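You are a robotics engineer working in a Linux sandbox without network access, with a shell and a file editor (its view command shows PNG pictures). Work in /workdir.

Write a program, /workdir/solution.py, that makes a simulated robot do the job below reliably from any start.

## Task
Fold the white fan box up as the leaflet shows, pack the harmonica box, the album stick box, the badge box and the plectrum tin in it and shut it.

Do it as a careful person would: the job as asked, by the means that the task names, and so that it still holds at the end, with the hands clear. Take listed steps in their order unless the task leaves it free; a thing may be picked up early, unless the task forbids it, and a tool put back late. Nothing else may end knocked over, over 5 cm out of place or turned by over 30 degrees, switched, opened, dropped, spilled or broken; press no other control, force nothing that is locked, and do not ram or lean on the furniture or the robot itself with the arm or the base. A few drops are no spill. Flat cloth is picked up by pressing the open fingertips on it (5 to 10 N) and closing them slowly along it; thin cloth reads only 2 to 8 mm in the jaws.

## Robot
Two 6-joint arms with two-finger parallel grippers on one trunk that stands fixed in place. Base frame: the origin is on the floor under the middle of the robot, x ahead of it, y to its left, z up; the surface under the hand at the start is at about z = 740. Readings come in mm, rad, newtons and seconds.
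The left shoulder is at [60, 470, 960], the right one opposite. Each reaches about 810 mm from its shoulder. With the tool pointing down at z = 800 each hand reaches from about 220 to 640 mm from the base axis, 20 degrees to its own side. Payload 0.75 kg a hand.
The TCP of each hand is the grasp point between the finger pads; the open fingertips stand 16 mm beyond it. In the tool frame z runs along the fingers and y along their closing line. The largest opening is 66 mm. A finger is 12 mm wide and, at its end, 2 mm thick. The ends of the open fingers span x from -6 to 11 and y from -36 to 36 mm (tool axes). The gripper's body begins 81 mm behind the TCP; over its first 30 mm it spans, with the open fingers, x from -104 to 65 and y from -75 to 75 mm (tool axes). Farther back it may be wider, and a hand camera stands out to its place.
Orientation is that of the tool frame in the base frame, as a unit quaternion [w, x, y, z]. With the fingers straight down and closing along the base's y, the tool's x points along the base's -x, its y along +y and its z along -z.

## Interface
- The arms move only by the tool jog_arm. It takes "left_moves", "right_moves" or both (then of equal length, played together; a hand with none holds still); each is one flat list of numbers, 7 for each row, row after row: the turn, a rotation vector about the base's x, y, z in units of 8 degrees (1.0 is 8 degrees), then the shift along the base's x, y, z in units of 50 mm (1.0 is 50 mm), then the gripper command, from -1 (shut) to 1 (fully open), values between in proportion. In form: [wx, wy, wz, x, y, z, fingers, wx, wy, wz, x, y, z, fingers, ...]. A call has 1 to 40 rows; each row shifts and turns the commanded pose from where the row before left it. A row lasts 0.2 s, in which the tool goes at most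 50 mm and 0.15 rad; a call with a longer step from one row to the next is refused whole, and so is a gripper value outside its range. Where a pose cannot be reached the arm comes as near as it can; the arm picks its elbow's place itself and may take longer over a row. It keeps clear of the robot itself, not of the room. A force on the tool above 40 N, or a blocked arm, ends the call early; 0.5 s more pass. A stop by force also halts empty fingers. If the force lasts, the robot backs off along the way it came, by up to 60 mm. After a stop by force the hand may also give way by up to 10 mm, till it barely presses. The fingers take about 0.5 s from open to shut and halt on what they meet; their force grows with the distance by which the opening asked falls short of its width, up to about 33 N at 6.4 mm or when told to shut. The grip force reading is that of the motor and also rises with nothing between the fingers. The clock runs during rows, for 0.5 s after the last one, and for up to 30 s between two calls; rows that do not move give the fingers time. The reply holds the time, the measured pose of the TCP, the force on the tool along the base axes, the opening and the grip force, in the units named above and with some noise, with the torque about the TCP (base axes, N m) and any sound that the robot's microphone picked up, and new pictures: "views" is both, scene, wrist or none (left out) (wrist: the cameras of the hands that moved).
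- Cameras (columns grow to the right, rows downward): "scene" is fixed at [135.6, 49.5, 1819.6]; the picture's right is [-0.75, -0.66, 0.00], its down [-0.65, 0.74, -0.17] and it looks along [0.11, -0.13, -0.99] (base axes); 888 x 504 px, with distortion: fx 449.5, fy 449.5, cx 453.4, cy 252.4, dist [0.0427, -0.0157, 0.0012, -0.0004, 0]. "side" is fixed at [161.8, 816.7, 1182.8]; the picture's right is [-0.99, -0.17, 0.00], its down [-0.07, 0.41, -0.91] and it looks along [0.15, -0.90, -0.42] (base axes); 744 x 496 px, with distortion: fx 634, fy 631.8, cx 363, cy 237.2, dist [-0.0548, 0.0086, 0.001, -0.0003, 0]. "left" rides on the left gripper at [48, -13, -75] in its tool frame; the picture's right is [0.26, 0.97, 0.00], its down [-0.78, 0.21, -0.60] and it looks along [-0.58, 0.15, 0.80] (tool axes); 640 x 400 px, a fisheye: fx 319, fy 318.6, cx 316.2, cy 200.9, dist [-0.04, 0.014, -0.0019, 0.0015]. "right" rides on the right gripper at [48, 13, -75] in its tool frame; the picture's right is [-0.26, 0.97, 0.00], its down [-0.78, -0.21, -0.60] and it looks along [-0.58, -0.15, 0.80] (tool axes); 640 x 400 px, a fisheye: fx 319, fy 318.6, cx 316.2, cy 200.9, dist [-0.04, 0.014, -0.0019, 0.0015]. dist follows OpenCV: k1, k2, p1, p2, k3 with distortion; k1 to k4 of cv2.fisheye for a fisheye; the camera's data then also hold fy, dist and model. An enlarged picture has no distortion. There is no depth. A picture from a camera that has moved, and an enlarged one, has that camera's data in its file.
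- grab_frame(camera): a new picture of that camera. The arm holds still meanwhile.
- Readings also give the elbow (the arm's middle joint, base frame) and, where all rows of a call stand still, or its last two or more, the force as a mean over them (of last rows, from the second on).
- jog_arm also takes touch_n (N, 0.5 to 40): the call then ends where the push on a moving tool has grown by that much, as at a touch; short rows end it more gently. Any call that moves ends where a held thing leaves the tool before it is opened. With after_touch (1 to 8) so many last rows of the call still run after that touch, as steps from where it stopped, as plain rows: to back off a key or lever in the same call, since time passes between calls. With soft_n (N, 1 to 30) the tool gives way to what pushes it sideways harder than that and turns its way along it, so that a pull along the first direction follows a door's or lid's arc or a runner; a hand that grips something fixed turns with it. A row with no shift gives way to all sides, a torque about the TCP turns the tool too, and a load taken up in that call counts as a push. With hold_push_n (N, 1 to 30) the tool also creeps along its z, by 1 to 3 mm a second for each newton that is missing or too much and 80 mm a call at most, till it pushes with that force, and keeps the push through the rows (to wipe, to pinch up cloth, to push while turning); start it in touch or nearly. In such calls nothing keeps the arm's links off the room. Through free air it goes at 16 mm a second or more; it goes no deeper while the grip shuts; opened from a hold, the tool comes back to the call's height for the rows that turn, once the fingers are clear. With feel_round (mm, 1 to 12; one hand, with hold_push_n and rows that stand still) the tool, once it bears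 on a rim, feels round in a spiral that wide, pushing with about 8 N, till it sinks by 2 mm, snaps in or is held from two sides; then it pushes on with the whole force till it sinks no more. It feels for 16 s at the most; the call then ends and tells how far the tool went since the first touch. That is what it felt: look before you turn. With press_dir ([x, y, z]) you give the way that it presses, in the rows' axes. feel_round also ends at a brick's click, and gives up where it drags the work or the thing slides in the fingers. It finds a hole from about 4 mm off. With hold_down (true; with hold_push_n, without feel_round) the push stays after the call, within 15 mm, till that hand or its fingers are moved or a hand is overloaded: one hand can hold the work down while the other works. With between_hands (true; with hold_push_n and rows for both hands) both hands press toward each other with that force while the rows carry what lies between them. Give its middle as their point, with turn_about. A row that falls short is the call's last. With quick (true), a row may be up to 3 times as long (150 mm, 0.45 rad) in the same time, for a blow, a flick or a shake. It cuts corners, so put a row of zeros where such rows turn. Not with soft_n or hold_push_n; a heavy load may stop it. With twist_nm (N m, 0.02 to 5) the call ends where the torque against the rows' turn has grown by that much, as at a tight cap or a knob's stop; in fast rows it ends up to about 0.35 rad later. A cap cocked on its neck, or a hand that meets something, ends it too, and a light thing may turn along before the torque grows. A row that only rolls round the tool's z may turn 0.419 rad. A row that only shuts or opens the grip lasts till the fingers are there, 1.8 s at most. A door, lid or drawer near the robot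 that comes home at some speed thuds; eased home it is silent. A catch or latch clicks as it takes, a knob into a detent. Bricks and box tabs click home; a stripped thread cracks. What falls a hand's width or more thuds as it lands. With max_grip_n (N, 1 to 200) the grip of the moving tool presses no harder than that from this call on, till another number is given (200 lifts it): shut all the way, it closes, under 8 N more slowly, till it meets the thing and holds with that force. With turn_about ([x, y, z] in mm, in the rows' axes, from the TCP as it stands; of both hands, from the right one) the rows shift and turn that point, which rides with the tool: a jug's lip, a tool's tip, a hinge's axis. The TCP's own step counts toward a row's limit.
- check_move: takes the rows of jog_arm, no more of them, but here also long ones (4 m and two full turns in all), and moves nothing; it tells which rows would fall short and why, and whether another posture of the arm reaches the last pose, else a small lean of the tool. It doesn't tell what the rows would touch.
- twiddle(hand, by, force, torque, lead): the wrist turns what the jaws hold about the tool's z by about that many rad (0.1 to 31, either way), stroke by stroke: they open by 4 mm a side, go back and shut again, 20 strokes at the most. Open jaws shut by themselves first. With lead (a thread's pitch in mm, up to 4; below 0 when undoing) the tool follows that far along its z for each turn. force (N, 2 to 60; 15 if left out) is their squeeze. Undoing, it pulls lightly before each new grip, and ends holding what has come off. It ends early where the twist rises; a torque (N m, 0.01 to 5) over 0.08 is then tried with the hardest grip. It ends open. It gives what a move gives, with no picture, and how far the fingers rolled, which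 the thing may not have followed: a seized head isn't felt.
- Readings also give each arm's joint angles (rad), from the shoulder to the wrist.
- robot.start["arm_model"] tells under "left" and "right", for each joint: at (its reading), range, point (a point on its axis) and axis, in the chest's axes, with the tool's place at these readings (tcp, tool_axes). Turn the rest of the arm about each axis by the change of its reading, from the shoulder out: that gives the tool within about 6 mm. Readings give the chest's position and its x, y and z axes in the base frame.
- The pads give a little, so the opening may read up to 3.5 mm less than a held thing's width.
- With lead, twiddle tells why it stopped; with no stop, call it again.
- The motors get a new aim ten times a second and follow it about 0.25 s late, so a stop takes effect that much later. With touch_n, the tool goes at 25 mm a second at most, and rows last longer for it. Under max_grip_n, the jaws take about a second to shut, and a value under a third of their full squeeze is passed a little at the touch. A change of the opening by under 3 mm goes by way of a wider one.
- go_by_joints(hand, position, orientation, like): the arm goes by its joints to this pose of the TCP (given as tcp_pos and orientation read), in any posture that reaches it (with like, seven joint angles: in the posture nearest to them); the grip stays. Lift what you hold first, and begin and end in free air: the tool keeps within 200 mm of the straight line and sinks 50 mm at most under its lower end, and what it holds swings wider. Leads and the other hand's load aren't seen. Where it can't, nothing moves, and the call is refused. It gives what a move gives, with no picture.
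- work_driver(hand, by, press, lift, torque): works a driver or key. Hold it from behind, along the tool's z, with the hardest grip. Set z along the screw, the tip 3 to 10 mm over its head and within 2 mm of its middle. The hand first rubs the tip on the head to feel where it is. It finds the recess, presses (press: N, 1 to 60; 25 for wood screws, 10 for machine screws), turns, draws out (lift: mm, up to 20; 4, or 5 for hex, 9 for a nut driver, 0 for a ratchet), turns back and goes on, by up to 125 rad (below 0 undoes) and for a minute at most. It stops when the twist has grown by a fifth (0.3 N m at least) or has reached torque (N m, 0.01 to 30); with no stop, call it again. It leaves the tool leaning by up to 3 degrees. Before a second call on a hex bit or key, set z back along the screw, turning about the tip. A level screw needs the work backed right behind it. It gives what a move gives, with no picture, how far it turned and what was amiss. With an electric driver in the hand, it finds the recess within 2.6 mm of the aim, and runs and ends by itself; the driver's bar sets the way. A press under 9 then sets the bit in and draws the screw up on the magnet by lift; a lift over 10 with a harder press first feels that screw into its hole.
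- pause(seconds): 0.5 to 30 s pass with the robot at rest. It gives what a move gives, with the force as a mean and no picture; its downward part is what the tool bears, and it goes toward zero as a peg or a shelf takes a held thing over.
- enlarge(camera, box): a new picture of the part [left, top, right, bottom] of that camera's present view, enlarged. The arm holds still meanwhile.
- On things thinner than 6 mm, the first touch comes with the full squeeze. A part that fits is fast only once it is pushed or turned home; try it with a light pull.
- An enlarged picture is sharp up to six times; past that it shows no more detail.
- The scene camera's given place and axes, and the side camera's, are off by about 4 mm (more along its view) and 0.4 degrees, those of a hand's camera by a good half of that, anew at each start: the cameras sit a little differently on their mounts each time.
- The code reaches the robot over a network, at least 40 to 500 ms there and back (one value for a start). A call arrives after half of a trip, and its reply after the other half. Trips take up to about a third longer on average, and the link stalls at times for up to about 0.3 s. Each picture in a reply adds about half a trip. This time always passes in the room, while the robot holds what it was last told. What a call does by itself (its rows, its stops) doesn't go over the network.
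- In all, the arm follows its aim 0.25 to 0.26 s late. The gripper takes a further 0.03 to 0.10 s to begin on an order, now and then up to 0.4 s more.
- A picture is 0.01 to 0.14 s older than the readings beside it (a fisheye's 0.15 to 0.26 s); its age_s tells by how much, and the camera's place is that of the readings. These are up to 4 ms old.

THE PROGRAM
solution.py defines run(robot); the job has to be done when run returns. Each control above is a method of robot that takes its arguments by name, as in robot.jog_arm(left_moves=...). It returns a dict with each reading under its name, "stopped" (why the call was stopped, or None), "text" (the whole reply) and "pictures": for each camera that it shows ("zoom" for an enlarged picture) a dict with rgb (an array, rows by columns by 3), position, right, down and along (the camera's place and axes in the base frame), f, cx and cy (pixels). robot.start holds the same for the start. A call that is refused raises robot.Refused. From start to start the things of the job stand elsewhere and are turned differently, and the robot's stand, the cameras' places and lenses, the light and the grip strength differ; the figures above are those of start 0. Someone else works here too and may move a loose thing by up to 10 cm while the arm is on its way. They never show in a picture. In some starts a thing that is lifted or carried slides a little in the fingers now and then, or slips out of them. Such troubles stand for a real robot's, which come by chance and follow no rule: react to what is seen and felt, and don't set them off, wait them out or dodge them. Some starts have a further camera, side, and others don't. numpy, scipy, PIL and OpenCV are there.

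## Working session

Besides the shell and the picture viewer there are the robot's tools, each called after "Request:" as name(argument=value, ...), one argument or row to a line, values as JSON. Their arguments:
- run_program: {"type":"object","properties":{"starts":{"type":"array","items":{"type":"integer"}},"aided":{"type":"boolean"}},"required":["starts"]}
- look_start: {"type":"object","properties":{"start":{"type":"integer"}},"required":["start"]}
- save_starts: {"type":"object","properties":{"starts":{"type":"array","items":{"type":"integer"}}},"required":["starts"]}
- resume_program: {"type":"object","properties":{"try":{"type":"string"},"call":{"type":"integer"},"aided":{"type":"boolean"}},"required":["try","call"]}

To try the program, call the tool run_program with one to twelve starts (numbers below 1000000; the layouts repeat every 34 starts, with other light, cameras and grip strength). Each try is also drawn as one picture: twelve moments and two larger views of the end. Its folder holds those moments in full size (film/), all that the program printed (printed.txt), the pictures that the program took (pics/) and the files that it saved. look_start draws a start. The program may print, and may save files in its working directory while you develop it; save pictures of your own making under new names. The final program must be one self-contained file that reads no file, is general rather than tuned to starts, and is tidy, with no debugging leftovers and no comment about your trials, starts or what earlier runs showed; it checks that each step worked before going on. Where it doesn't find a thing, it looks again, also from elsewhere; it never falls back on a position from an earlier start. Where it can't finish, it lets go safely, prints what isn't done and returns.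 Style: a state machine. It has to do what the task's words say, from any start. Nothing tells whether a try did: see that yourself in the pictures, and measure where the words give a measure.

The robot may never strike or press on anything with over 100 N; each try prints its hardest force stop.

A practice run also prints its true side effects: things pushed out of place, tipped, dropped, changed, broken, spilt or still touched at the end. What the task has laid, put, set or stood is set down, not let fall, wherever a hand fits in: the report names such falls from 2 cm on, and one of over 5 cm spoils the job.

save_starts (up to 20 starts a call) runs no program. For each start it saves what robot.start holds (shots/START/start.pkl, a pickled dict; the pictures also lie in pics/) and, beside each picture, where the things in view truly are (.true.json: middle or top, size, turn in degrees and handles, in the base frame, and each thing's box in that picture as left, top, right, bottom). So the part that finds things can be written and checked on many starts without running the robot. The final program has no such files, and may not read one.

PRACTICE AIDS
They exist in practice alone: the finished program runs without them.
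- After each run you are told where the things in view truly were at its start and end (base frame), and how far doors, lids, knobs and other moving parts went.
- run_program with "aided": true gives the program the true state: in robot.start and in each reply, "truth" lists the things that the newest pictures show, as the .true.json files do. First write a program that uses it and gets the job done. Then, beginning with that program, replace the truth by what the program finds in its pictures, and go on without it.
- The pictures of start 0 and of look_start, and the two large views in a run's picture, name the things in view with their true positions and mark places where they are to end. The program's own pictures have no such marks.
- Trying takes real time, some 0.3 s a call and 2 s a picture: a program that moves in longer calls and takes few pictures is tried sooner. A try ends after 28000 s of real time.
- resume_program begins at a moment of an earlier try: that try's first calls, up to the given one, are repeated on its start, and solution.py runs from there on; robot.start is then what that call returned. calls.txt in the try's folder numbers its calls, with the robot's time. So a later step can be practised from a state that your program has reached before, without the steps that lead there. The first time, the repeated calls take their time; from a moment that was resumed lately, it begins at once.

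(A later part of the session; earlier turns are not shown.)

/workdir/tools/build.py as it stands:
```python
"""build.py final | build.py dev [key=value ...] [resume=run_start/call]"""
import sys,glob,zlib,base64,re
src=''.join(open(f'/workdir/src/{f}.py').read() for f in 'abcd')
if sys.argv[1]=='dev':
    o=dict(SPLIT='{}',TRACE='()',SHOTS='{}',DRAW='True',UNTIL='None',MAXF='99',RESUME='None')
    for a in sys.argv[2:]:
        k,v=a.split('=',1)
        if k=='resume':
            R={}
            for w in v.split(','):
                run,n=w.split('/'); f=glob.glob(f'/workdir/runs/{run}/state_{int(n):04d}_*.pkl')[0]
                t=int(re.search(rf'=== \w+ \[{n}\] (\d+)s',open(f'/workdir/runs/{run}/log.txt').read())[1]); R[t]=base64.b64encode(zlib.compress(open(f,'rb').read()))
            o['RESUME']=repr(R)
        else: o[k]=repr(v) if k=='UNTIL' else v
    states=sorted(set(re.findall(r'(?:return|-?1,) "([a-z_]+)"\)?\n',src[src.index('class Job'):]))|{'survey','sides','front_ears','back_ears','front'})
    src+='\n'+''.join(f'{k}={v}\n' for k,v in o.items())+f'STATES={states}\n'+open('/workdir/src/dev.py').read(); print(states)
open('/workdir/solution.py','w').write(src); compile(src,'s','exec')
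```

Request:
resume_program(
  try="064_start17",
  call=157,
  aided=true,
)

```text
start 17: the program ran to its end; ended at 428 s after 91 calls; force stops 1, the hardest at 40 N; side effects: none; picture: runs/072_start17/film.png
truly, at the start (base frame, mm): white fan box middle [412.0, -29.0, 750.0], turned 0.0 degrees; harmonica box middle [530.0, 324.0, 760.0], turned 35.0 degrees; white fan box inside top [412.0, -27.0, 752.0], turned 0.0 degrees; album stick box middle [305.0, -240.0, 758.0], turned -167.0 degrees; badge box middle [343.0, -362.0, 758.0], turned -151.0 degrees; plectrum tin middle [290.0, 321.0, 758.0], turned 70.0 degrees; white fan box left front ear middle [297.0, -126.0, 750.0], turned to -0.0 degrees (shut 90.0, open 0.0); white fan box front wall middle [412.0, -126.0, 750.0], turned to -0.0 degrees (shut 90.0, open 0.0); white fan box lid middle [412.0, 161.0, 750.0], turned to 0.0 degrees (shut 90.0, open 0.0); white fan box wall top middle [412.0, -155.0, 750.0], turned to -0.0 degrees (shut 90.0, open 0.0); white fan box left lid wing middle [308.0, 164.0, 750.0], turned to 0.0 degrees (shut 90.0, open 0.0); white fan box inner wall middle [412.0, -183.0, 750.0], turned to -0.0 degrees (shut 90.0, open 0.0); white fan box lid flap middle [412.0, 248.0, 750.0], turned to 0.0 degrees (shut 90.0, open 0.0); white fan box left side middle [297.0, -29.0, 750.0], turned to 0.0 degrees (shut 90.0, open 0.0); white fan box back wall middle [412.0, 69.0, 750.0], turned to -0.0 degrees (shut 90.0, open 0.0); white fan box left back ear middle [298.0, 68.0, 750.0], turned to 0.0 degrees (shut 90.0, open 0.0)
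truly, at the end (base frame, mm): white fan box middle [415.0, -76.0, 751.0], turned 3.0 degrees; harmonica box middle [530.0, 324.0, 760.0], turned 35.0 degrees; white fan box inside top [414.0, -74.0, 752.0], turned 3.0 degrees; album stick box middle [446.0, -339.0, 758.0], turned 180.0 degrees; badge box middle [343.0, -362.0, 758.0], turned -151.0 degrees; plectrum tin middle [290.0, 321.0, 758.0], turned 70.0 degrees; white fan box wall top middle [418.0, -144.0, 802.0], turned to 84.2 degrees (shut 90.0, open 0.0); white fan box inner wall middle [418.0, -141.0, 777.0], turned to 94.9 degrees (shut 90.0, open 0.0); white fan box front wall middle [418.0, -148.0, 776.0], turned to 89.5 degrees (shut 90.0, open 0.0); white fan box left front ear middle [358.0, -147.0, 777.0], turned to 89.6 degrees (shut 90.0, open 0.0); white fan box right side middle [504.0, -71.0, 776.0], turned to 88.9 degrees (shut 90.0, open 0.0); white fan box left side middle [325.0, -81.0, 776.0], turned to 88.9 degrees (shut 90.0, open 0.0); white fan box right back ear middle [479.0, 15.0, 776.0], turned to 46.8 degrees (shut 90.0, open 0.0); white fan box left back ear middle [340.0, 9.0, 776.0], turned to 43.4 degrees (shut 90.0, open 0.0); white fan box back wall middle [409.0, 21.0, 751.0], turned to -0.1 degrees (shut 90.0, open 0.0); packing project board middle [397.0, 30.0, 744.0], turned -90.0 degrees
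truly, parts that move: white fan box left front ear turns from 90 (shut) to 0 (open) degrees: -0 at the start, -0 to 134.3 on the way, 89.6 at the end; white fan box front wall turns from 90 (shut) to 0 (open) degrees: -0 at the start, -0 to 100.1 on the way, 89.5 at the end; white fan box lid turns from 90 (shut) to 0 (open) degrees: 0 at the start, 0 to 0 on the way, -0 at the end; white fan box wall top turns from 90 (shut) to 0 (open) degrees: -0 at the start, -0 to 84.2 on the way, 84.2 at the end; white fan box left lid wing turns from 90 (shut) to 0 (open) degrees: 0 at the start, 0 to 0.7 on the way, 0.7 at the end; white fan box inner wall turns from 90 (shut) to 0 (open) degrees: -0 at the start, -0 to 123.8 on the way, 94.9 at the end; white fan box lid flap turns from 90 (shut) to 0 (open) degrees: 0 at the start, 0 to 0 on the way, 0 at the end; white fan box left side turns from 90 (shut) to 0 (open) degrees: 0 at the start, 0 to 88.9 on the way, 88.9 at the end
roll: stopped in row 7 (right hand): the force on the tool passed its limit at 40 N (the readings are from after the stop); the commanded pose is now the measured one
```

```bash
cd /workdir; sed -E 's/(lbe|rbe|llw|lf|bw|l)=[0-9]+ ?//g' runs/072_start17/log.txt | grep -vE 'retire|find' | cut -c1-170 | head -60
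```

```text
[160] 276s HOOK:1996 r [  2.2 -65.    4.1] err [-3.8  3.5 -0.9] F [-1.6  2.4 -4.7] w 22.2 g 26.9
[161] 281s back_out:1101 r [  5.7 -90.   77.6] err [-0.3  0.   0.1] F [ 2.7  0.9 -1.3] w 60.5 g 0.1
[162] 285s unclamp_side:1063 l [-107.8   26.3   90. ] err [-3.8 -1.7 -3. ] F [ 1.2 -0.4 -2.9] w 61.9 g 0.1
fault x
[167] 292s recover:1579 r [   2.9 -109.4   94.8] err [-1.  -0.1 -0.1] F [ 1.9  1.5 -0.8] w 65.9 g 0.1
=== clear [169] 295s
[170] look [405.  -73.5] 0.1 s-=76 s+=76 fe+=90 fe-=88 be+=47 be-=44 front=53 top=57 inner=39 178/0.56 196/0.56 256/0.78 264/0.69 cpu 0.8
      true [404.0, -72.0, 750.0] 0.0 t0 lfe=81 ls=76 iw=57 wt=45 fw=55
=== roll [174] 295s
[175] look [405.  -73.5] 0.1 s-=76 s+=76 fe+=77 fe-=88 be+=47 be-=44 front=53 top=57 inner=39 187/0.60 188/0.59 256/0.80 256/0.80 cpu 0.7
      true [404.0, -72.0, 750.0] 0.0 t0 lfe=81 ls=76 iw=57 wt=45 fw=55
[176] look [405.1 -73.5] 0.2 s-=76 s+=76 fe+=76 fe-=88 be+=47 be-=44 front=52 top=57 inner=48 269/0.85 269/0.85 cpu 0.4
      true [404.0, -72.0, 750.0] 0.0 t0 lfe=81 ls=76 iw=57 wt=45 fw=55
[177] 303s hold:912 l [ 2.3 36.7 14.4] err [ 2.3  1.7 -1.3] F [-1.9  1.9  1. ] w 29.8 g 0.0
[178] 305s hold:913 l [ 3.2 36.8  8.3] err [3.2 1.8 1.6] F [ 4.8 -7.6 26.6] w 29.6 g 0.1
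[179] look [405.  -73.5] 0.2 s-=76 s+=76 fe+=76 fe-=88 be+=48 be-=44 front=53 top=54 inner=51 237/0.87 239/0.88 cpu 0.4
      true [404.0, -72.0, 750.0] 0.0 t0 rs=76 ls=76 iw=57 fw=55 rfe=80 lfe=81
[180] 310s roll_front:1073 r [   4.4 -167.5   54.6] err [-1.6 -2.  -0.4] F [-2.2 -0.4  1.5] w 43.1 g 0.0
      true [403.0, -71.0, 750.0] 0.0 t0 wt=45 iw=57 fw=55 rs=76 ls=76 rfe=80
[182] 315s roll_front:1074 r [  7.6 -40.7  65. ] err [ 1.6 10.3 18.5] F [-11.4  -8.7  22.6] w 52.5 g 0.1
      true [404.0, -71.0, 750.0] 0.0 t0 iw=46 wt=30 fw=98 rfe=133 lfe=131 rs=74
[184] 319s clamp_side:1057 l [106.5  26.9  18.3] err [-2.5 -1.1 -1.9] F [-3.6  4.3  1.2] w 55.8 g 0.1
      true [404.0, -70.0, 750.0] 1.0 t0 iw=44 wt=30 rs=72 fw=100 rfe=134 lfe=134 ls=72
[186] 322s clamp_side:1059 l [97.5 32.8 12.5] err [5.7 4.8 4.4] F [ 7.4 -5.4  6.3] w 18.5 g 14.0
      true [404.0, -68.0, 750.0] 2.0 t0 iw=44 wt=30 rs=79 fw=98 rfe=151 lfe=131 ls=70
[188] 326s unclamp_side:1063 l [102.7  29.   91.3] err [-1.2  1.  -1.7] F [-0.3 -0.6 -1.1] w 62.0 g 0.1
[189] 329s clamp_side:1057 l [-110.2   30.1   18.1] err [-1.2  2.1 -2.1] F [-0.7  0.9  1.6] w 56.3 g 0.1
      true [405.0, -68.0, 750.0] 2.0 t0 iw=44 wt=30 ls=71 fw=100 rfe=134 lfe=134 rs=71
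[191] 333s clamp_side:1059 l [-93.6  29.1   9. ] err [-1.9  1.1  0.9] F [-2.8  4.3 13.4] w 15.8 g 0.0
      true [404.0, -67.0, 750.0] 2.0 t0 wt=34 iw=46 ls=85 fw=90 rfe=120 lfe=91 rs=69
[193] look [405.7 -68.4] 2.3 s-=86 s+=68 fe+=88 fe-=88 be+=47 be-=44 front=92 top=67 inner=7 168/0.70 211/0.78 cpu 0.4
      true [404.0, -67.0, 750.0] 2.0 t0 wt=34 iw=46 ls=85 fw=90 rfe=120 lfe=91 rs=69
  STOP stopped in row 7 (right hand): the force on the tool passed its limit at 40 N (the readings are from after the stop); the commanded pose is now the measured one []
[194] 336s roll_front:1081 l [-91.2  26.1   9.4] err [0. 0. 0.] F [1.3 0.3 1.1] w 16.1 g 0.7
[194] 336s roll_front:1081 r [ 15.  -46.3  52.5] err [0. 0. 0.] F [ 0.6 -2.8 -0.1] w 44.8 g 3.1
FAULT stopped in row 7 (right hand): the force on the tool passed its limit at 40 N (the readings are from after the stop); the commanded pose is now the measured one
[195] 338s recover:1579 l [-82.1  33.8  43.1] err [ 3.4 -6.6 13.9] F [ 2.  -2.3 -1.4] w 29.8 g 0.0
[198] 344s recover:1579 r [ 16.6 -46.7  86.4] err [3.5 4.2 8.9] F [ 3.2  2.9 -1.4] w 57.6 g 0.0
=== clear [200] 347s
[201] look [409.1 -52.3] 3.7 s-=67 s+=65 fe+=93 fe-=94 be+=47 be-=45 front=57 top=46 inner=43 168/0.47 185/0.48 260/0.78 308/0.72 cpu 0.7
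      true [408.0, -50.0, 750.0] 4.0 t0 lfe=86 ls=67 iw=54 wt=42 fw=58
=== roll [205] 347s
[206] look [409.1 -52.3] 3.7 s-=67 s+=65 fe+=95 fe-=94 be+=47 be-=45 front=57 top=46 inner=43 185/0.49 186/0.56 309/0.72 272/0.76 cpu 0.7
      true [408.0, -50.0, 750.0] 4.0 t0 lfe=86 ls=67 iw=54 wt=42 fw=58
[207] look [409.3 -52.4] 3.8 s-=67 s+=65 fe+=92 fe-=86 be+=47 be-=45 front=56 top=47 inner=50 281/0.82 281/0.83 cpu 0.4
      true [408.0, -50.0, 750.0] 4.0 t0 lfe=86 ls=67 iw=54 wt=42 fw=58
[208] 355s hold:912 l [ 3.7 38.5 16.7] err [3.7 3.5 1. ] F [-1.6  3.   1.2] w 29.8 g 0.0
[209] 357s hold:913 l [ 1.  35.6  8.4] err [1.  0.6 1.7] F [ 2.7 -3.2 25.3] w 29.8 g 0.0
[210] look [409.4 -53.1] 3.7 s-=67 s+=65 fe+=85 fe-=86 be+=48 be-=32 front=57 top=45 inner=52 239/0.84 240/0.84 cpu 0.4
      true [408.0, -51.0, 750.0] 4.0 t0 ls=67 rs=66 iw=54 fw=58 lfe=86 rfe=87
[211] 360s bring:936 l [1.6 9.4 8.1] err [1.5 2.9 1.4] F [ 0.5  0.2 28.2] w 29.8 g 0.0
[212] look [410.6 -80.1] 1.0 s-=66 s+=65 fe+=81 fe-=85 be+=47 be-=32 front=55 top=43 inner=53 229/0.79 256/0.88 cpu 0.4
      true [409.0, -78.0, 750.0] 1.0 t0 ls=66 rs=66 iw=54 fw=55 lfe=85 rfe=84
[213] 365s roll_front:1073 r [   4.9 -164.    55.9] err [-1.1  1.5  0.9] F [-2.  -0.2  0.9] w 42.8 g 0.1
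      true [409.0, -78.0, 750.0] 1.0 t0 wt=42 iw=54 fw=55 ls=66 rs=66 rfe=84
[215] 370s roll_front:1074 r [  9.7 -52.5  48.9] err [ 3.7 -1.5  2.4] F [-0.4 -1.6  2.5] w 53.7 g 1.8
      true [409.0, -78.0, 750.0] 1.0 t0 iw=50 wt=37 fw=86 rfe=122 lfe=121 ls=71
[217] 374s clamp_side:1057 l [105.4  26.5  15.9] err [-3.7 -1.5 -4.3] F [-3.5  3.5  1.1] w 55.9 g 0.1
      true [409.0, -78.0, 750.0] 1.0 t0 iw=51 wt=37 rs=70 fw=86 rfe=123 lfe=122 ls=71
[219] 377s clamp_side:1059 l [93.1 29.2 10. ] err [1.4 1.2 1.9] F [ 6.5 -5.2  6.1] w 15.3 g 0.1
```

```bash
cd /workdir; python3 tools/build.py dev MAXF=8; cp solution.py dev/sol_073.py; mkdir -p dev/src073; cp src/*.py dev/src073/
```

```text
['back', 'back_ears', 'calibrate', 'clear', 'front', 'front_ears', 'lock', 'pack', 'plan', 'roll', 'shut', 'sides', 'survey', 'tuck', 'wings']
```

Request:
run_program(
  starts=[36,37,38,41,43,45,48,49,60,67,34,50],
  aided=true,
)

```text
start 36: the program ran to its end; ended at 999 s after 579 calls; force stops 0; side effects: none; picture: runs/073_start36/film.png
truly, at the start (base frame, mm): white fan box middle [512.0, -179.0, 750.0], turned 0.0 degrees; harmonica box middle [495.0, 246.0, 760.0], turned 3.0 degrees; white fan box inside top [512.0, -177.0, 752.0], turned 0.0 degrees; album stick box middle [593.0, -449.0, 758.0], turned -171.0 degrees; badge box middle [382.0, -465.0, 758.0], turned 117.0 degrees; plectrum tin middle [365.0, 171.0, 758.0], turned -11.0 degrees; white fan box left lid wing middle [408.0, 14.0, 750.0], turned to 0.0 degrees (shut 90.0, open 0.0); white fan box left back ear middle [398.0, -82.0, 750.0], turned to 0.0 degrees (shut 90.0, open 0.0); white fan box wall top middle [512.0, -305.0, 750.0], turned to -0.0 degrees (shut 90.0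, open 0.0); white fan box left front ear middle [397.0, -276.0, 750.0], turned to -0.0 degrees (shut 90.0, open 0.0); white fan box inner wall middle [512.0, -333.0, 750.0], turned to -0.0 degrees (shut 90.0, open 0.0); white fan box front wall middle [512.0, -276.0, 750.0], turned to -0.0 degrees (shut 90.0, open 0.0); white fan box lid middle [512.0, 11.0, 750.0], turned to 0.0 degrees (shut 90.0, open 0.0); white fan box left side middle [397.0, -179.0, 750.0], turned to 0.0 degrees (shut 90.0, open 0.0); white fan box back wall middle [512.0, -81.0, 750.0], turned to -0.0 degrees (shut 90.0, open 0.0); white fan box lid flap middle [512.0, 98.0, 750.0], turned to 0.0 degrees (shut 90.0, open 0.0)
truly, at the end (base frame, mm): white fan box middle [404.0, -107.0, 750.0], turned 0.0 degrees; harmonica box middle [408.0, -66.0, 763.0], turned 0.0 degrees; white fan box inside top [404.0, -105.0, 752.0], turned 0.0 degrees; album stick box middle [403.0, -124.0, 761.0], turned -90.0 degrees; badge box middle [355.0, -120.0, 761.0], turned 90.0 degrees; plectrum tin middle [624.0, 221.0, 758.0], turned -57.0 degrees; white fan box left side middle [315.0, -107.0, 776.0], turned to 89.0 degrees (shut 90.0, open 0.0); white fan box left front ear middle [344.0, -175.0, 776.0], turned to 89.6 degrees (shut 90.0, open 0.0); white fan box left lid wing middle [320.0, 82.0, 786.0], turned to 89.4 degrees (shut 90.0, open 0.0); white fan box wall top middle [404.0, -175.0, 802.0], turned to 85.8 degrees (shut 90.0, open 0.0); white fan box lid flap middle [405.0, 159.0, 793.0], turned to 47.5 degrees (shut 90.0, open 0.0); white fan box left back ear middle [344.0, -40.0, 776.0], turned to 92.4 degrees (shut 90.0, open 0.0); white fan box front wall middle [404.0, -179.0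, 776.0], turned to 89.4 degrees (shut 90.0, open 0.0); white fan box inner wall middle [404.0, -172.0, 777.0], turned to 93.3 degrees (shut 90.0, open 0.0); white fan box lid middle [405.0, 81.0, 767.0], turned to -1.0 degrees (shut 90.0, open 0.0); white fan box right front ear middle [465.0, -175.0, 776.0], turned to 89.6 degrees (shut 90.0, open 0.0)
truly, parts that move: white fan box left lid wing turns from 90 (shut) to 0 (open) degrees: 0 at the start, 0 to 172 on the way, 89.4 at the end; white fan box left back ear turns from 90 (shut) to 0 (open) degrees: 0 at the start, -1.2 to 172 on the way, 92.4 at the end; white fan box wall top turns from 90 (shut) to 0 (open) degrees: -0 at the start, -0 to 97.9 on the way, 85.8 at the end; white fan box left front ear turns from 90 (shut) to 0 (open) degrees: -0 at the start, -0 to 137.6 on the way, 89.6 at the end; white fan box inner wall turns from 90 (shut) to 0 (open) degrees: -0 at the start, -0.7 to 108.3 on the way, 93.3 at the end; white fan box front wall turns from 90 (shut) to 0 (open) degrees: -0 at the start, -0 to 99.1 on the way, 89.4 at the end; white fan box lid turns from 90 (shut) to 0 (open) degrees: 0 at the start, -1.7 to 10.9 on the way, -1 at the end; white fan box left side turns from 90 (shut) to 0 (open) degrees: 0 at the start, 0 to 91.4 on the way, 89 at the end
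roll: go_by_joints was refused: it found no way there; nothing moved
roll: go_by_joints was refused: it found no way there; nothing moved
back: the flap is not folded
back: the flap is not folded
pack: the plectrum tin does not stay where it was seen
pack: the plectrum tin does not stay where it was seen
pack: the plectrum tin does not stay where it was seen
pack: the plectrum tin does not stay where it was seen
fault pack the plectrum tin does not stay where it was seen

start 37: the program ran to its end; ended at 757 s after 374 calls; force stops 0; side effects: none; picture: runs/073_start37/film.png
truly, at the start (base frame, mm): white fan box middle [462.0, -179.0, 750.0], turned 0.0 degrees; harmonica box middle [549.0, 282.0, 760.0], turned 93.0 degrees; white fan box inside top [462.0, -177.0, 752.0], turned 0.0 degrees; album stick box middle [495.0, -468.0, 758.0], turned -122.0 degrees; badge box middle [610.0, -429.0, 758.0], turned 149.0 degrees; plectrum tin middle [396.0, 250.0, 758.0], turned 97.0 degrees; white fan box left lid wing middle [358.0, 14.0, 750.0], turned to 0.0 degrees (shut 90.0, open 0.0); white fan box left back ear middle [347.0, -82.0, 750.0], turned to 0.0 degrees (shut 90.0, open 0.0); white fan box lid middle [462.0, 10.0, 750.0], turned to 0.0 degrees (shut 90.0, open 0.0); white fan box lid flap middle [462.0, 98.0, 750.0], turned to 0.0 degrees (shut 90.0, open 0.0); white fan box back wall middle [462.0, -82.0, 750.0], turned to -0.0 degrees (shut 90.0, open 0.0); packing project board middle [447.0, -120.0, 744.0], turned -90.0 degrees; white fan box left side middle [347.0, -179.0, 750.0], turned to -0.0 degrees (shut 90.0, open 0.0); white fan box right lid wing middle [566.0, 14.0, 750.0], turned to 0.0 degrees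 (shut 90.0, open 0.0); white fan box right back ear middle [576.0, -82.0, 750.0], turned to 0.0 degrees (shut 90.0, open 0.0); white fan box left front ear middle [347.0, -276.0, 750.0], turned to -0.0 degrees (shut 90.0, open 0.0)
truly, at the end (base frame, mm): white fan box middle [408.0, -96.0, 750.0], turned 1.0 degrees; harmonica box middle [412.0, -54.0, 763.0], turned 0.0 degrees; white fan box inside top [408.0, -95.0, 752.0], turned 1.0 degrees; album stick box middle [404.0, -114.0, 761.0], turned -89.0 degrees; badge box middle [354.0, -110.0, 761.0], turned 91.0 degrees; plectrum tin middle [463.0, -113.0, 761.0], turned 48.0 degrees; white fan box left side middle [319.0, -98.0, 776.0], turned to 89.3 degrees (shut 90.0, open 0.0); white fan box left lid wing middle [324.0, -94.0, 782.0], turned to 89.6 degrees (shut 90.0, open 0.0); white fan box left front ear middle [349.0, -166.0, 776.0], turned to 89.6 degrees (shut 90.0, open 0.0); white fan box wall top middle [409.0, -165.0, 802.0], turned to 83.3 degrees (shut 90.0, open 0.0); white fan box left back ear middle [346.0, -29.0, 776.0], turned to 89.7 degrees (shut 90.0, open 0.0); white fan box front wall middle [410.0, -168.0, 776.0], turned to 89.5 degrees (shut 90.0, open 0.0); white fan box lid flap middle [409.0, -157.0, 779.0], turned to 86.9 degrees (shut 90.0, open 0.0); white fan box inner wall middle [409.0, -161.0, 777.0], turned to 95.9 degrees (shut 90.0, open 0.0); white fan box lid middle [408.0, -89.0, 801.0], turned to 92.9 degrees (shut 90.0, open 0.0); white fan box back wall middle [407.0, -24.0, 776.0], turned to 87.6 degrees (shut 90.0, open 0.0)
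truly, parts that move: white fan box left lid wing turns from 90 (shut) to 0 (open) degrees: 0 at the start, 0 to 172 on the way, 89.6 at the end; white fan box left back ear turns from 90 (shut) to 0 (open) degrees: 0 at the start, -8 to 172 on the way, 89.7 at the end; white fan box lid turns from 90 (shut) to 0 (open) degrees: 0 at the start, -0.8 to 92.9 on the way, 92.9 at the end; white fan box lid flap turns from 90 (shut) to 0 (open) degrees: 0 at the start, 0 to 110.6 on the way, 86.9 at the end; white fan box back wall turns from 90 (shut) to 0 (open) degrees: -0 at the start, -0.2 to 90.6 on the way, 87.6 at the end; white fan box left side turns from 90 (shut) to 0 (open) degrees: -0 at the start, -0 to 90 on the way, 89.3 at the end; white fan box right lid wing turns from 90 (shut) to 0 (open) degrees: 0 at the start, 0 to 172 on the way, 93.5 at the end; white fan box right back ear turns from 90 (shut) to 0 (open) degrees: 0 at the start, -0.4 to 172 on the way, 89.4 at the end
The box is folded, packed and shut.

start 38: the program ran to its end; ended at 749 s after 352 calls; force stops 0; side effects: none; picture: runs/073_start38/film.png
truly, at the start (base frame, mm): white fan box middle [412.0, -29.0, 750.0], turned 0.0 degrees; harmonica box middle [501.0, 332.0, 760.0], turned -8.0 degrees; white fan box inside top [412.0, -27.0, 752.0], turned 0.0 degrees; album stick box middle [270.0, -291.0, 758.0], turned -174.0 degrees; badge box middle [381.0, -304.0, 758.0], turned 172.0 degrees; plectrum tin middle [294.0, 349.0, 758.0], turned -111.0 degrees; white fan box inner wall middle [412.0, -183.0, 750.0], turned to -0.0 degrees (shut 90.0, open 0.0); white fan box wall top middle [412.0, -155.0, 750.0], turned to -0.0 degrees (shut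 90.0, open 0.0); white fan box front wall middle [412.0, -126.0, 750.0], turned to -0.0 degrees (shut 90.0, open 0.0); white fan box left lid wing middle [308.0, 164.0, 750.0], turned to 0.0 degrees (shut 90.0, open 0.0); white fan box left back ear middle [298.0, 68.0, 750.0], turned to 0.0 degrees (shut 90.0, open 0.0); white fan box lid middle [412.0, 160.0, 750.0], turned to 0.0 degrees (shut 90.0, open 0.0); white fan box left front ear middle [297.0, -126.0, 750.0], turned to -0.0 degrees (shut 90.0, open 0.0); white fan box back wall middle [412.0, 68.0, 750.0], turned to -0.0 degrees (shut 90.0, open 0.0); white fan box right front ear middle [526.0, -126.0, 750.0], turned to -0.0 degrees (shut 90.0, open 0.0); packing project board middle [397.0, 30.0, 744.0], turned -90.0 degrees
truly, at the end (base frame, mm): white fan box middle [399.0, -87.0, 750.0], turned -1.0 degrees; harmonica box middle [404.0, -41.0, 763.0], turned 0.0 degrees; white fan box inside top [399.0, -85.0, 752.0], turned -1.0 degrees; album stick box middle [395.0, -102.0, 761.0], turned -92.0 degrees; badge box middle [346.0, -97.0, 761.0], turned 179.0 degrees; plectrum tin middle [449.0, -106.0, 761.0], turned 111.0 degrees; white fan box left front ear middle [338.0, -155.0, 776.0], turned to 89.6 degrees (shut 90.0, open 0.0); white fan box left side middle [309.0, -86.0, 776.0], turned to 89.1 degrees (shut 90.0, open 0.0); white fan box left lid wing middle [314.0, -82.0, 784.0], turned to 89.4 degrees (shut 90.0, open 0.0); white fan box wall top middle [398.0, -155.0, 802.0], turned to 82.1 degrees (shut 90.0, open 0.0); white fan box lid flap middle [398.0, -147.0, 783.0], turned to 88.2 degrees (shut 90.0, open 0.0); white fan box front wall middle [398.0, -159.0, 776.0], turned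 to 89.5 degrees (shut 90.0, open 0.0); white fan box inner wall middle [398.0, -152.0, 777.0], turned to 97.0 degrees (shut 90.0, open 0.0); white fan box left back ear middle [339.0, -18.0, 776.0], turned to 89.6 degrees (shut 90.0, open 0.0); white fan box lid middle [399.0, -80.0, 803.0], turned to 91.4 degrees (shut 90.0, open 0.0); white fan box right front ear middle [458.0, -156.0, 776.0], turned to 89.6 degrees (shut 90.0, open 0.0)
truly, parts that move: white fan box inner wall turns from 90 (shut) to 0 (open) degrees: -0 at the start, -0.5 to 108.4 on the way, 97 at the end; white fan box wall top turns from 90 (shut) to 0 (open) degrees: -0 at the start, -0 to 98.1 on the way, 82.1 at the end; white fan box front wall turns from 90 (shut) to 0 (open) degrees: -0 at the start, -0 to 101.1 on the way, 89.5 at the end; white fan box left lid wing turns from 90 (shut) to 0 (open) degrees: 0 at the start, 0 to 172 on the way, 89.4 at the end; white fan box left back ear turns from 90 (shut) to 0 (open) degrees: 0 at the start, -0.9 to 172 on the way, 89.6 at the end; white fan box lid turns from 90 (shut) to 0 (open) degrees: 0 at the start, -1 to 91.4 on the way, 91.4 at the end; white fan box left front ear turns from 90 (shut) to 0 (open) degrees: -0 at the start, -0.9 to 138.6 on the way, 89.6 at the end; white fan box back wall turns from 90 (shut) to 0 (open) degrees: -0 at the start, -0.4 to 90.6 on the way, 86.6 at the end
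The box is folded, packed and shut.

start 41: the program ran to its end; ended at 650 s after 367 calls; force stops 0; side effects: none; picture: runs/073_start41/film.png
truly, at the start (base frame, mm): white fan box middle [359.0, -27.0, 750.0], turned 0.0 degrees; harmonica box middle [221.0, 310.0, 760.0], turned -81.0 degrees; white fan box inside top [359.0, -26.0, 752.0], turned 0.0 degrees; album stick box middle [428.0, -358.0, 758.0], turned -93.0 degrees; badge box middle [247.0, -367.0, 758.0], turned 174.0 degrees; plectrum tin middle [479.0, 354.0, 758.0], turned -131.0 degrees; white fan box front wall middle [359.0, -125.0, 750.0], turned to -0.0 degrees (shut 90.0, open 0.0); white fan box wall top middle [358.0, -153.0, 750.0], turned to -0.0 degrees (shut 90.0, open 0.0); white fan box inner wall middle [358.0, -182.0, 750.0], turned to -0.0 degrees (shut 90.0, open 0.0); white fan box left front ear middle [244.0, -124.0, 750.0], turned to -0.0 degrees (shut 90.0, open 0.0); white fan box left side middle [244.0, -27.0, 750.0], turned to 0.0 degrees (shut 90.0, open 0.0); white fan box right front ear middle [473.0, -125.0, 750.0], turned to -0.0 degrees (shut 90.0, open 0.0); packing project board middle [344.0, 32.0, 744.0], turned -90.0 degrees; white fan box right side middle [474.0, -28.0, 750.0], turned to 0.0 degrees (shut 90.0, open 0.0); white fan box lid middle [360.0, 162.0, 750.0], turned to 0.0 degrees (shut 90.0, open 0.0); white fan box left lid wing middle [256.0, 165.0, 750.0], turned to 0.0 degrees (shut 90.0, open 0.0)
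truly, at the end (base frame, mm): white fan box middle [389.0, -77.0, 750.0], turned -1.0 degrees; harmonica box middle [221.0, 310.0, 760.0], turned -81.0 degrees; white fan box inside top [389.0, -76.0, 752.0], turned -1.0 degrees; album stick box middle [428.0, -358.0, 758.0], turned -93.0 degrees; badge box middle [247.0, -367.0, 758.0], turned 174.0 degrees; plectrum tin middle [479.0, 354.0, 758.0], turned -131.0 degrees; white fan box left lid wing middle [307.0, 106.0, 803.0], turned to 89.4 degrees (shut 90.0, open 0.0); white fan box lid flap middle [393.0, 181.0, 820.0], turned to 46.7 degrees (shut 90.0, open 0.0); white fan box lid middle [392.0, 107.0, 783.0], turned to -0.4 degrees (shut 90.0, open 0.0); packing project board middle [344.0, 31.0, 744.0], turned -90.0 degrees; white fan box right lid wing middle [475.0, 104.0, 802.0], turned to 94.2 degrees (shut 90.0, open 0.0); white fan box left back ear middle [329.0, -9.0, 777.0], turned to 91.5 degrees (shut 90.0, open 0.0); white fan box back wall middle [390.0, 19.0, 758.0], turned to 16.4 degrees (shut 90.0, open 0.0); green patch plug middle [479.0, 471.0, 747.0], turned -109.0 degrees; white fan box left front ear middle [328.0, -145.0, 777.0], turned to 89.6 degrees (shut 90.0, open 0.0); white fan box left side middle [299.0, -76.0, 776.0], turned to 88.9 degrees (shut 90.0, open 0.0)
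truly, parts that move: white fan box front wall turns from 90 (shut) to 0 (open) degrees: -0 at the start, -0 to 101.1 on the way, 89.5 at the end; white fan box wall top turns from 90 (shut) to 0 (open) degrees: -0 at the start, -0 to 98.3 on the way, 82.4 at the end; white fan box inner wall turns from 90 (shut) to 0 (open) degrees: -0 at the start, -0.1 to 108.4 on the way, 96.7 at the end; white fan box left front ear turns from 90 (shut) to 0 (open) degrees: -0 at the start, -1.1 to 137.2 on the way, 89.6 at the end; white fan box left side turns from 90 (shut) to 0 (open) degrees: 0 at the start, 0 to 90.5 on the way, 88.9 at the end; white fan box right front ear turns from 90 (shut) to 0 (open) degrees: -0 at the start, -0.3 to 136.8 on the way, 89.6 at the end; white fan box right side turns from 90 (shut) to 0 (open) degrees: 0 at the start, 0 to 90.3 on the way, 88.9 at the end; white fan box lid turns from 90 (shut) to 0 (open) degrees: 0 at the start, -1.1 to 10.8 on the way, -0.4 at the end
pack: a hand fell short of its aim
pack: the left hand is not where it was sent
pack: a hand fell short of its aim
pack: a hand fell short of its aim
pack: a hand fell short of its aim
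pack: the fingers do not get round the harmonica box
pack: a hand fell short of its aim
pack: a hand fell short of its aim
fault pack a hand fell short of its aim

start 43: the program ran to its end; ended at 671 s after 336 calls; force stops 0; side effects: none; picture: runs/073_start43/film.png
truly, at the start (base frame, mm): white fan box middle [462.0, -29.0, 750.0], turned 0.0 degrees; harmonica box middle [354.0, 429.0, 760.0], turned 105.0 degrees; white fan box inside top [462.0, -27.0, 752.0], turned 0.0 degrees; album stick box middle [524.0, -348.0, 758.0], turned -116.0 degrees; badge box middle [315.0, -321.0, 758.0], turned 160.0 degrees; plectrum tin middle [297.0, 317.0, 758.0], turned -102.0 degrees; white fan box left front ear middle [347.0, -126.0, 750.0], turned to -0.0 degrees (shut 90.0, open 0.0); white fan box left side middle [347.0, -29.0, 750.0], turned to 0.0 degrees (shut 90.0, open 0.0); white fan box wall top middle [462.0, -155.0, 750.0], turned to -0.0 degrees (shut 90.0, open 0.0); white fan box front wall middle [462.0, -126.0, 750.0], turned to -0.0 degrees (shut 90.0, open 0.0); white fan box inner wall middle [462.0, -183.0, 750.0], turned to -0.0 degrees (shut 90.0, open 0.0); white fan box left lid wing middle [358.0, 164.0, 750.0], turned to 0.0 degrees (shut 90.0, open 0.0); white fan box left back ear middle [348.0, 68.0, 750.0], turned to 0.0 degrees (shut 90.0, open 0.0); white fan box lid middle [462.0, 160.0, 750.0], turned to 0.0 degrees (shut 90.0, open 0.0); packing project board middle [447.0, 30.0, 744.0], turned -90.0 degrees; white fan box lid flap middle [462.0, 248.0, 750.0], turned to 0.0 degrees (shut 90.0, open 0.0)
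truly, at the end (base frame, mm): white fan box middle [407.0, -84.0, 750.0], turned 0.0 degrees; harmonica box middle [413.0, -40.0, 763.0], turned 0.0 degrees; white fan box inside top [407.0, -82.0, 752.0], turned 0.0 degrees; album stick box middle [402.0, -99.0, 761.0], turned -91.0 degrees; badge box middle [354.0, -94.0, 761.0], turned 180.0 degrees; plectrum tin middle [458.0, -100.0, 761.0], turned 139.0 degrees; white fan box left front ear middle [346.0, -152.0, 776.0], turned to 89.6 degrees (shut 90.0, open 0.0); white fan box left side middle [318.0, -83.0, 776.0], turned to 89.2 degrees (shut 90.0, open 0.0); white fan box left lid wing middle [322.0, -79.0, 783.0], turned to 89.5 degrees (shut 90.0, open 0.0); white fan box wall top middle [406.0, -152.0, 802.0], turned to 83.3 degrees (shut 90.0, open 0.0); white fan box front wall middle [406.0, -155.0, 776.0], turned to 89.5 degrees (shut 90.0, open 0.0); white fan box lid flap middle [407.0, -144.0, 781.0], turned to 87.5 degrees (shut 90.0, open 0.0); white fan box inner wall middle [407.0, -148.0, 777.0], turned to 95.8 degrees (shut 90.0, open 0.0); white fan box left back ear middle [346.0, -15.0, 776.0], turned to 89.6 degrees (shut 90.0, open 0.0); white fan box lid middle [407.0, -76.0, 802.0], turned to 92.2 degrees (shut 90.0, open 0.0); white fan box right front ear middle [467.0, -152.0, 776.0], turned to 89.6 degrees (shut 90.0, open 0.0)
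truly, parts that move: white fan box left front ear turns from 90 (shut) to 0 (open) degrees: -0 at the start, -0 to 135 on the way, 89.6 at the end; white fan box left side turns from 90 (shut) to 0 (open) degrees: 0 at the start, 0 to 90.2 on the way, 89.2 at the end; white fan box wall top turns from 90 (shut) to 0 (open) degrees: -0 at the start, -0 to 98.2 on the way, 83.3 at the end; white fan box front wall turns from 90 (shut) to 0 (open) degrees: -0 at the start, -0 to 98.1 on the way, 89.5 at the end; white fan box inner wall turns from 90 (shut) to 0 (open) degrees: -0 at the start, -0.5 to 108.3 on the way, 95.8 at the end; white fan box left lid wing turns from 90 (shut) to 0 (open) degrees: 0 at the start, 0 to 172 on the way, 89.5 at the end; white fan box left back ear turns from 90 (shut) to 0 (open) degrees: 0 at the start, -2.8 to 172 on the way, 89.6 at the end; white fan box lid turns from 90 (shut) to 0 (open) degrees: 0 at the start, -1.1 to 92.2 on the way, 92.2 at the end
The box is folded, packed and shut.

start 45: the program ran to its end; ended at 838 s after 405 calls; force stops 0; side effects: none; picture: runs/073_start45/film.png
truly, at the start (base frame, mm): white fan box middle [362.0, -129.0, 750.0], turned 0.0 degrees; harmonica box middle [463.0, 232.0, 760.0], turned -79.0 degrees; white fan box inside top [362.0, -127.0, 752.0], turned 0.0 degrees; album stick box middle [466.0, -382.0, 758.0], turned 31.0 degrees; badge box middle [334.0, -435.0, 758.0], turned -24.0 degrees; plectrum tin middle [259.0, 216.0, 758.0], turned -91.0 degrees; white fan box front wall middle [362.0, -226.0, 750.0], turned to -0.0 degrees (shut 90.0, open 0.0); white fan box wall top middle [362.0, -255.0, 750.0], turned to -0.0 degrees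 (shut 90.0, open 0.0); white fan box inner wall middle [362.0, -283.0, 750.0], turned to -0.0 degrees (shut 90.0, open 0.0); white fan box left front ear middle [247.0, -226.0, 750.0], turned to -0.0 degrees (shut 90.0, open 0.0); white fan box right front ear middle [476.0, -226.0, 750.0], turned to -0.0 degrees (shut 90.0, open 0.0); white fan box left side middle [247.0, -129.0, 750.0], turned to 0.0 degrees (shut 90.0, open 0.0); white fan box right side middle [477.0, -129.0, 750.0], turned to 0.0 degrees (shut 90.0, open 0.0); packing project board middle [347.0, -70.0, 744.0], turned -90.0 degrees; white fan box back wall middle [362.0, -32.0, 750.0], turned to -0.0 degrees (shut 90.0, open 0.0); white fan box left lid wing middle [258.0, 64.0, 750.0], turned to 0.0 degrees (shut 90.0, open 0.0)
truly, at the end (base frame, mm): white fan box middle [397.0, -95.0, 750.0], turned 1.0 degrees; harmonica box middle [400.0, -54.0, 763.0], turned -179.0 degrees; white fan box inside top [397.0, -94.0, 752.0], turned 1.0 degrees; album stick box middle [394.0, -112.0, 761.0], turned 91.0 degrees; badge box middle [347.0, -109.0, 761.0], turned 1.0 degrees; plectrum tin middle [447.0, -113.0, 761.0], turned -33.0 degrees; white fan box left side middle [308.0, -97.0, 776.0], turned to 89.3 degrees (shut 90.0, open 0.0); white fan box left front ear middle [339.0, -165.0, 776.0], turned to 89.6 degrees (shut 90.0, open 0.0); white fan box left lid wing middle [313.0, -93.0, 782.0], turned to 89.5 degrees (shut 90.0, open 0.0); white fan box wall top middle [399.0, -164.0, 802.0], turned to 85.7 degrees (shut 90.0, open 0.0); white fan box lid flap middle [398.0, -156.0, 780.0], turned to 87.2 degrees (shut 90.0, open 0.0); white fan box front wall middle [399.0, -167.0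, 776.0], turned to 89.5 degrees (shut 90.0, open 0.0); white fan box inner wall middle [399.0, -160.0, 777.0], turned to 93.5 degrees (shut 90.0, open 0.0); white fan box left back ear middle [335.0, -28.0, 776.0], turned to 89.6 degrees (shut 90.0, open 0.0); packing project board middle [346.0, -70.0, 744.0], turned -90.0 degrees; white fan box lid middle [397.0, -88.0, 801.0], turned to 92.5 degrees (shut 90.0, open 0.0)
truly, parts that move: white fan box front wall turns from 90 (shut) to 0 (open) degrees: -0 at the start, -0 to 99.3 on the way, 89.5 at the end; white fan box wall top turns from 90 (shut) to 0 (open) degrees: -0 at the start, -0 to 97.8 on the way, 85.7 at the end; white fan box inner wall turns from 90 (shut) to 0 (open) degrees: -0 at the start, -0.6 to 108.6 on the way, 93.5 at the end; white fan box left front ear turns from 90 (shut) to 0 (open) degrees: -0 at the start, -1 to 135.9 on the way, 89.6 at the end; white fan box right front ear turns from 90 (shut) to 0 (open) degrees: -0 at the start, -0.7 to 135.9 on the way, 89.6 at the end; white fan box left side turns from 90 (shut) to 0 (open) degrees: 0 at the start, 0 to 90 on the way, 89.3 at the end; white fan box right side turns from 90 (shut) to 0 (open) degrees: 0 at the start, 0 to 90 on the way, 89.3 at the end; white fan box back wall turns from 90 (shut) to 0 (open) degrees: -0 at the start, -0.2 to 90.6 on the way, 87 at the end
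roll: go_by_joints was refused: it found no way there; nothing moved
The box is folded, packed and shut.

start 48: the program ran to its end; ended at 684 s after 333 calls; force stops 0; side effects: none; picture: runs/073_start48/film.png
truly, at the start (base frame, mm): white fan box middle [452.0, -115.0, 750.0], turned -1.0 degrees; harmonica box middle [366.0, 323.0, 760.0], turned 140.0 degrees; white fan box inside top [452.0, -114.0, 752.0], turned -1.0 degrees; album stick box middle [444.0, -456.0, 758.0], turned -142.0 degrees; badge box middle [353.0, -380.0, 758.0], turned -143.0 degrees; plectrum tin middle [462.0, 313.0, 758.0], turned 94.0 degrees; white fan box left front ear middle [337.0, -212.0, 750.0], turned to -0.0 degrees (shut 90.0, open 0.0); white fan box left lid wing middle [351.0, 78.0, 750.0], turned to 0.0 degrees (shut 90.0, open 0.0); white fan box wall top middle [451.0, -242.0, 750.0], turned to -0.0 degrees (shut 90.0, open 0.0); white fan box front wall middle [451.0, -213.0, 750.0], turned to -0.0 degrees (shut 90.0, open 0.0); white fan box inner wall middle [450.0, -270.0, 750.0], turned to -0.0 degrees (shut 90.0, open 0.0); white fan box left side middle [338.0, -114.0, 750.0], turned to 0.0 degrees (shut 90.0, open 0.0); white fan box left back ear middle [339.0, -17.0, 750.0], turned to 0.0 degrees (shut 90.0, open 0.0); white fan box lid middle [454.0, 74.0, 750.0], turned to 0.0 degrees (shut 90.0, open 0.0); white fan box lid flap middle [455.0, 161.0, 750.0], turned to 0.0 degrees (shut 90.0, open 0.0); white fan box back wall middle [453.0, -18.0, 750.0], turned to -0.0 degrees (shut 90.0, open 0.0)
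truly, at the end (base frame, mm): white fan box middle [402.0, -103.0, 750.0], turned -1.0 degrees; harmonica box middle [408.0, -60.0, 763.0], turned 179.0 degrees; white fan box inside top [402.0, -101.0, 752.0], turned -1.0 degrees; album stick box middle [398.0, -120.0, 761.0], turned -91.0 degrees; badge box middle [349.0, -115.0, 761.0], turned 179.0 degrees; plectrum tin middle [451.0, -124.0, 761.0], turned -59.0 degrees; white fan box left side middle [312.0, -102.0, 776.0], turned to 89.3 degrees (shut 90.0, open 0.0); white fan box left lid wing middle [317.0, -98.0, 782.0], turned to 89.5 degrees (shut 90.0, open 0.0); white fan box left front ear middle [341.0, -171.0, 776.0], turned to 89.6 degrees (shut 90.0, open 0.0); white fan box wall top middle [401.0, -172.0, 802.0], turned to 83.9 degrees (shut 90.0, open 0.0); white fan box front wall middle [401.0, -175.0, 776.0], turned to 89.5 degrees (shut 90.0, open 0.0); white fan box lid flap middle [401.0, -163.0, 780.0], turned to 87.1 degrees (shut 90.0, open 0.0); white fan box inner wall middle [401.0, -168.0, 777.0], turned to 95.3 degrees (shut 90.0, open 0.0); white fan box left back ear middle [342.0, -34.0, 776.0], turned to 89.6 degrees (shut 90.0, open 0.0); white fan box lid middle [402.0, -96.0, 801.0], turned to 92.6 degrees (shut 90.0, open 0.0); white fan box back wall middle [402.0, -30.0, 776.0], turned to 87.6 degrees (shut 90.0, open 0.0)
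truly, parts that move: white fan box left front ear turns from 90 (shut) to 0 (open) degrees: -0 at the start, -1.1 to 136.1 on the way, 89.6 at the end; white fan box left lid wing turns from 90 (shut) to 0 (open) degrees: 0 at the start, 0 to 172 on the way, 89.5 at the end; white fan box wall top turns from 90 (shut) to 0 (open) degrees: -0 at the start, -0 to 98 on the way, 83.9 at the end; white fan box front wall turns from 90 (shut) to 0 (open) degrees: -0 at the start, -0 to 97.7 on the way, 89.5 at the end; white fan box inner wall turns from 90 (shut) to 0 (open) degrees: -0 at the start, -0.5 to 106 on the way, 95.3 at the end; white fan box left side turns from 90 (shut) to 0 (open) degrees: 0 at the start, 0 to 90.1 on the way, 89.3 at the end; white fan box left back ear turns from 90 (shut) to 0 (open) degrees: 0 at the start, -1.1 to 172 on the way, 89.6 at the end; white fan box lid turns from 90 (shut) to 0 (open) degrees: 0 at the start, -0.8 to 92.6 on the way, 92.6 at the end
The box is folded, packed and shut.

start 49: the program ran to its end; ended at 793 s after 319 calls; force stops 0; side effects: none; picture: runs/073_start49/film.png
truly, at the start (base frame, mm): white fan box middle [404.0, -12.0, 750.0], turned 0.0 degrees; harmonica box middle [501.0, 370.0, 760.0], turned 167.0 degrees; white fan box inside top [404.0, -10.0, 752.0], turned 0.0 degrees; album stick box middle [244.0, -244.0, 758.0], turned -103.0 degrees; badge box middle [383.0, -252.0, 758.0], turned 143.0 degrees; plectrum tin middle [315.0, 319.0, 758.0], turned 5.0 degrees; white fan box left front ear middle [289.0, -108.0, 750.0], turned to -0.0 degrees (shut 90.0, open 0.0); white fan box wall top middle [403.0, -138.0, 750.0], turned to -0.0 degrees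 (shut 90.0, open 0.0); white fan box inner wall middle [403.0, -166.0, 750.0], turned to -0.0 degrees (shut 90.0, open 0.0); white fan box front wall middle [403.0, -109.0, 750.0], turned to -0.0 degrees (shut 90.0, open 0.0); white fan box left side middle [289.0, -11.0, 750.0], turned to 0.0 degrees (shut 90.0, open 0.0); white fan box left lid wing middle [302.0, 181.0, 750.0], turned to 0.0 degrees (shut 90.0, open 0.0); white fan box right front ear middle [518.0, -110.0, 750.0], turned to -0.0 degrees (shut 90.0, open 0.0); white fan box left back ear middle [290.0, 86.0, 750.0], turned to 0.0 degrees (shut 90.0, open 0.0); white fan box lid middle [405.0, 177.0, 750.0], turned to 0.0 degrees (shut 90.0, open 0.0); packing project board middle [389.0, 47.0, 744.0], turned -90.0 degrees
truly, at the end (base frame, mm): white fan box middle [424.0, -79.0, 751.0], turned 4.0 degrees; harmonica box middle [501.0, 370.0, 760.0], turned 167.0 degrees; white fan box inside top [424.0, -77.0, 752.0], turned 4.0 degrees; album stick box middle [244.0, -244.0, 758.0], turned -103.0 degrees; badge box middle [498.0, -313.0, 758.0], turned 179.0 degrees; plectrum tin middle [315.0, 319.0, 758.0], turned 5.0 degrees; white fan box left lid wing middle [306.0, 106.0, 751.0], turned to 0.2 degrees (shut 90.0, open 0.0); white fan box left side middle [335.0, -85.0, 776.0], turned to 89.7 degrees (shut 90.0, open 0.0); white fan box left front ear middle [369.0, -151.0, 776.0], turned to 89.6 degrees (shut 90.0, open 0.0); white fan box wall top middle [429.0, -147.0, 802.0], turned to 90.3 degrees (shut 90.0, open 0.0); white fan box lid flap middle [404.0, 197.0, 751.0], turned to 0.0 degrees (shut 90.0, open 0.0); white fan box front wall middle [429.0, -150.0, 776.0], turned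 to 89.4 degrees (shut 90.0, open 0.0); white fan box left back ear middle [349.0, 4.0, 776.0], turned to 45.0 degrees (shut 90.0, open 0.0); white fan box inner wall middle [428.0, -143.0, 776.0], turned to 88.9 degrees (shut 90.0, open 0.0); white fan box lid middle [410.0, 110.0, 750.0], turned to 0.0 degrees (shut 90.0, open 0.0); packing project board middle [389.0, 47.0, 744.0], turned -90.0 degrees
truly, parts that move: white fan box left front ear turns from 90 (shut) to 0 (open) degrees: -0 at the start, -0.9 to 136.8 on the way, 89.6 at the end; white fan box wall top turns from 90 (shut) to 0 (open) degrees: -0 at the start, -0 to 98.3 on the way, 90.3 at the end; white fan box inner wall turns from 90 (shut) to 0 (open) degrees: -0 at the start, -0.8 to 103.2 on the way, 88.9 at the end; white fan box front wall turns from 90 (shut) to 0 (open) degrees: -0 at the start, -0 to 98.3 on the way, 89.4 at the end; white fan box left side turns from 90 (shut) to 0 (open) degrees: 0 at the start, 0 to 90 on the way, 89.7 at the end; white fan box left lid wing turns from 90 (shut) to 0 (open) degrees: 0 at the start, 0 to 0.2 on the way, 0.2 at the end; white fan box right front ear turns from 90 (shut) to 0 (open) degrees: -0 at the start, -0.7 to 136.6 on the way, 89.6 at the end; white fan box left back ear turns from 90 (shut) to 0 (open) degrees: 0 at the start, -0.9 to 57.7 on the way, 45 at the end
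roll: the front wall has sprung open again
lock: the tabs have not clicked into their slots
lock: the tabs have not clicked into their slots
lock: the tabs have not clicked into their slots
lock: the tabs have not clicked into their slots
Not done: the box is not fully folded (stopped at 'lock'), not packed and not shut.

start 60: the program ran to its end; ended at 757 s after 379 calls; force stops 0; side effects: none; picture: runs/073_start60/film.png
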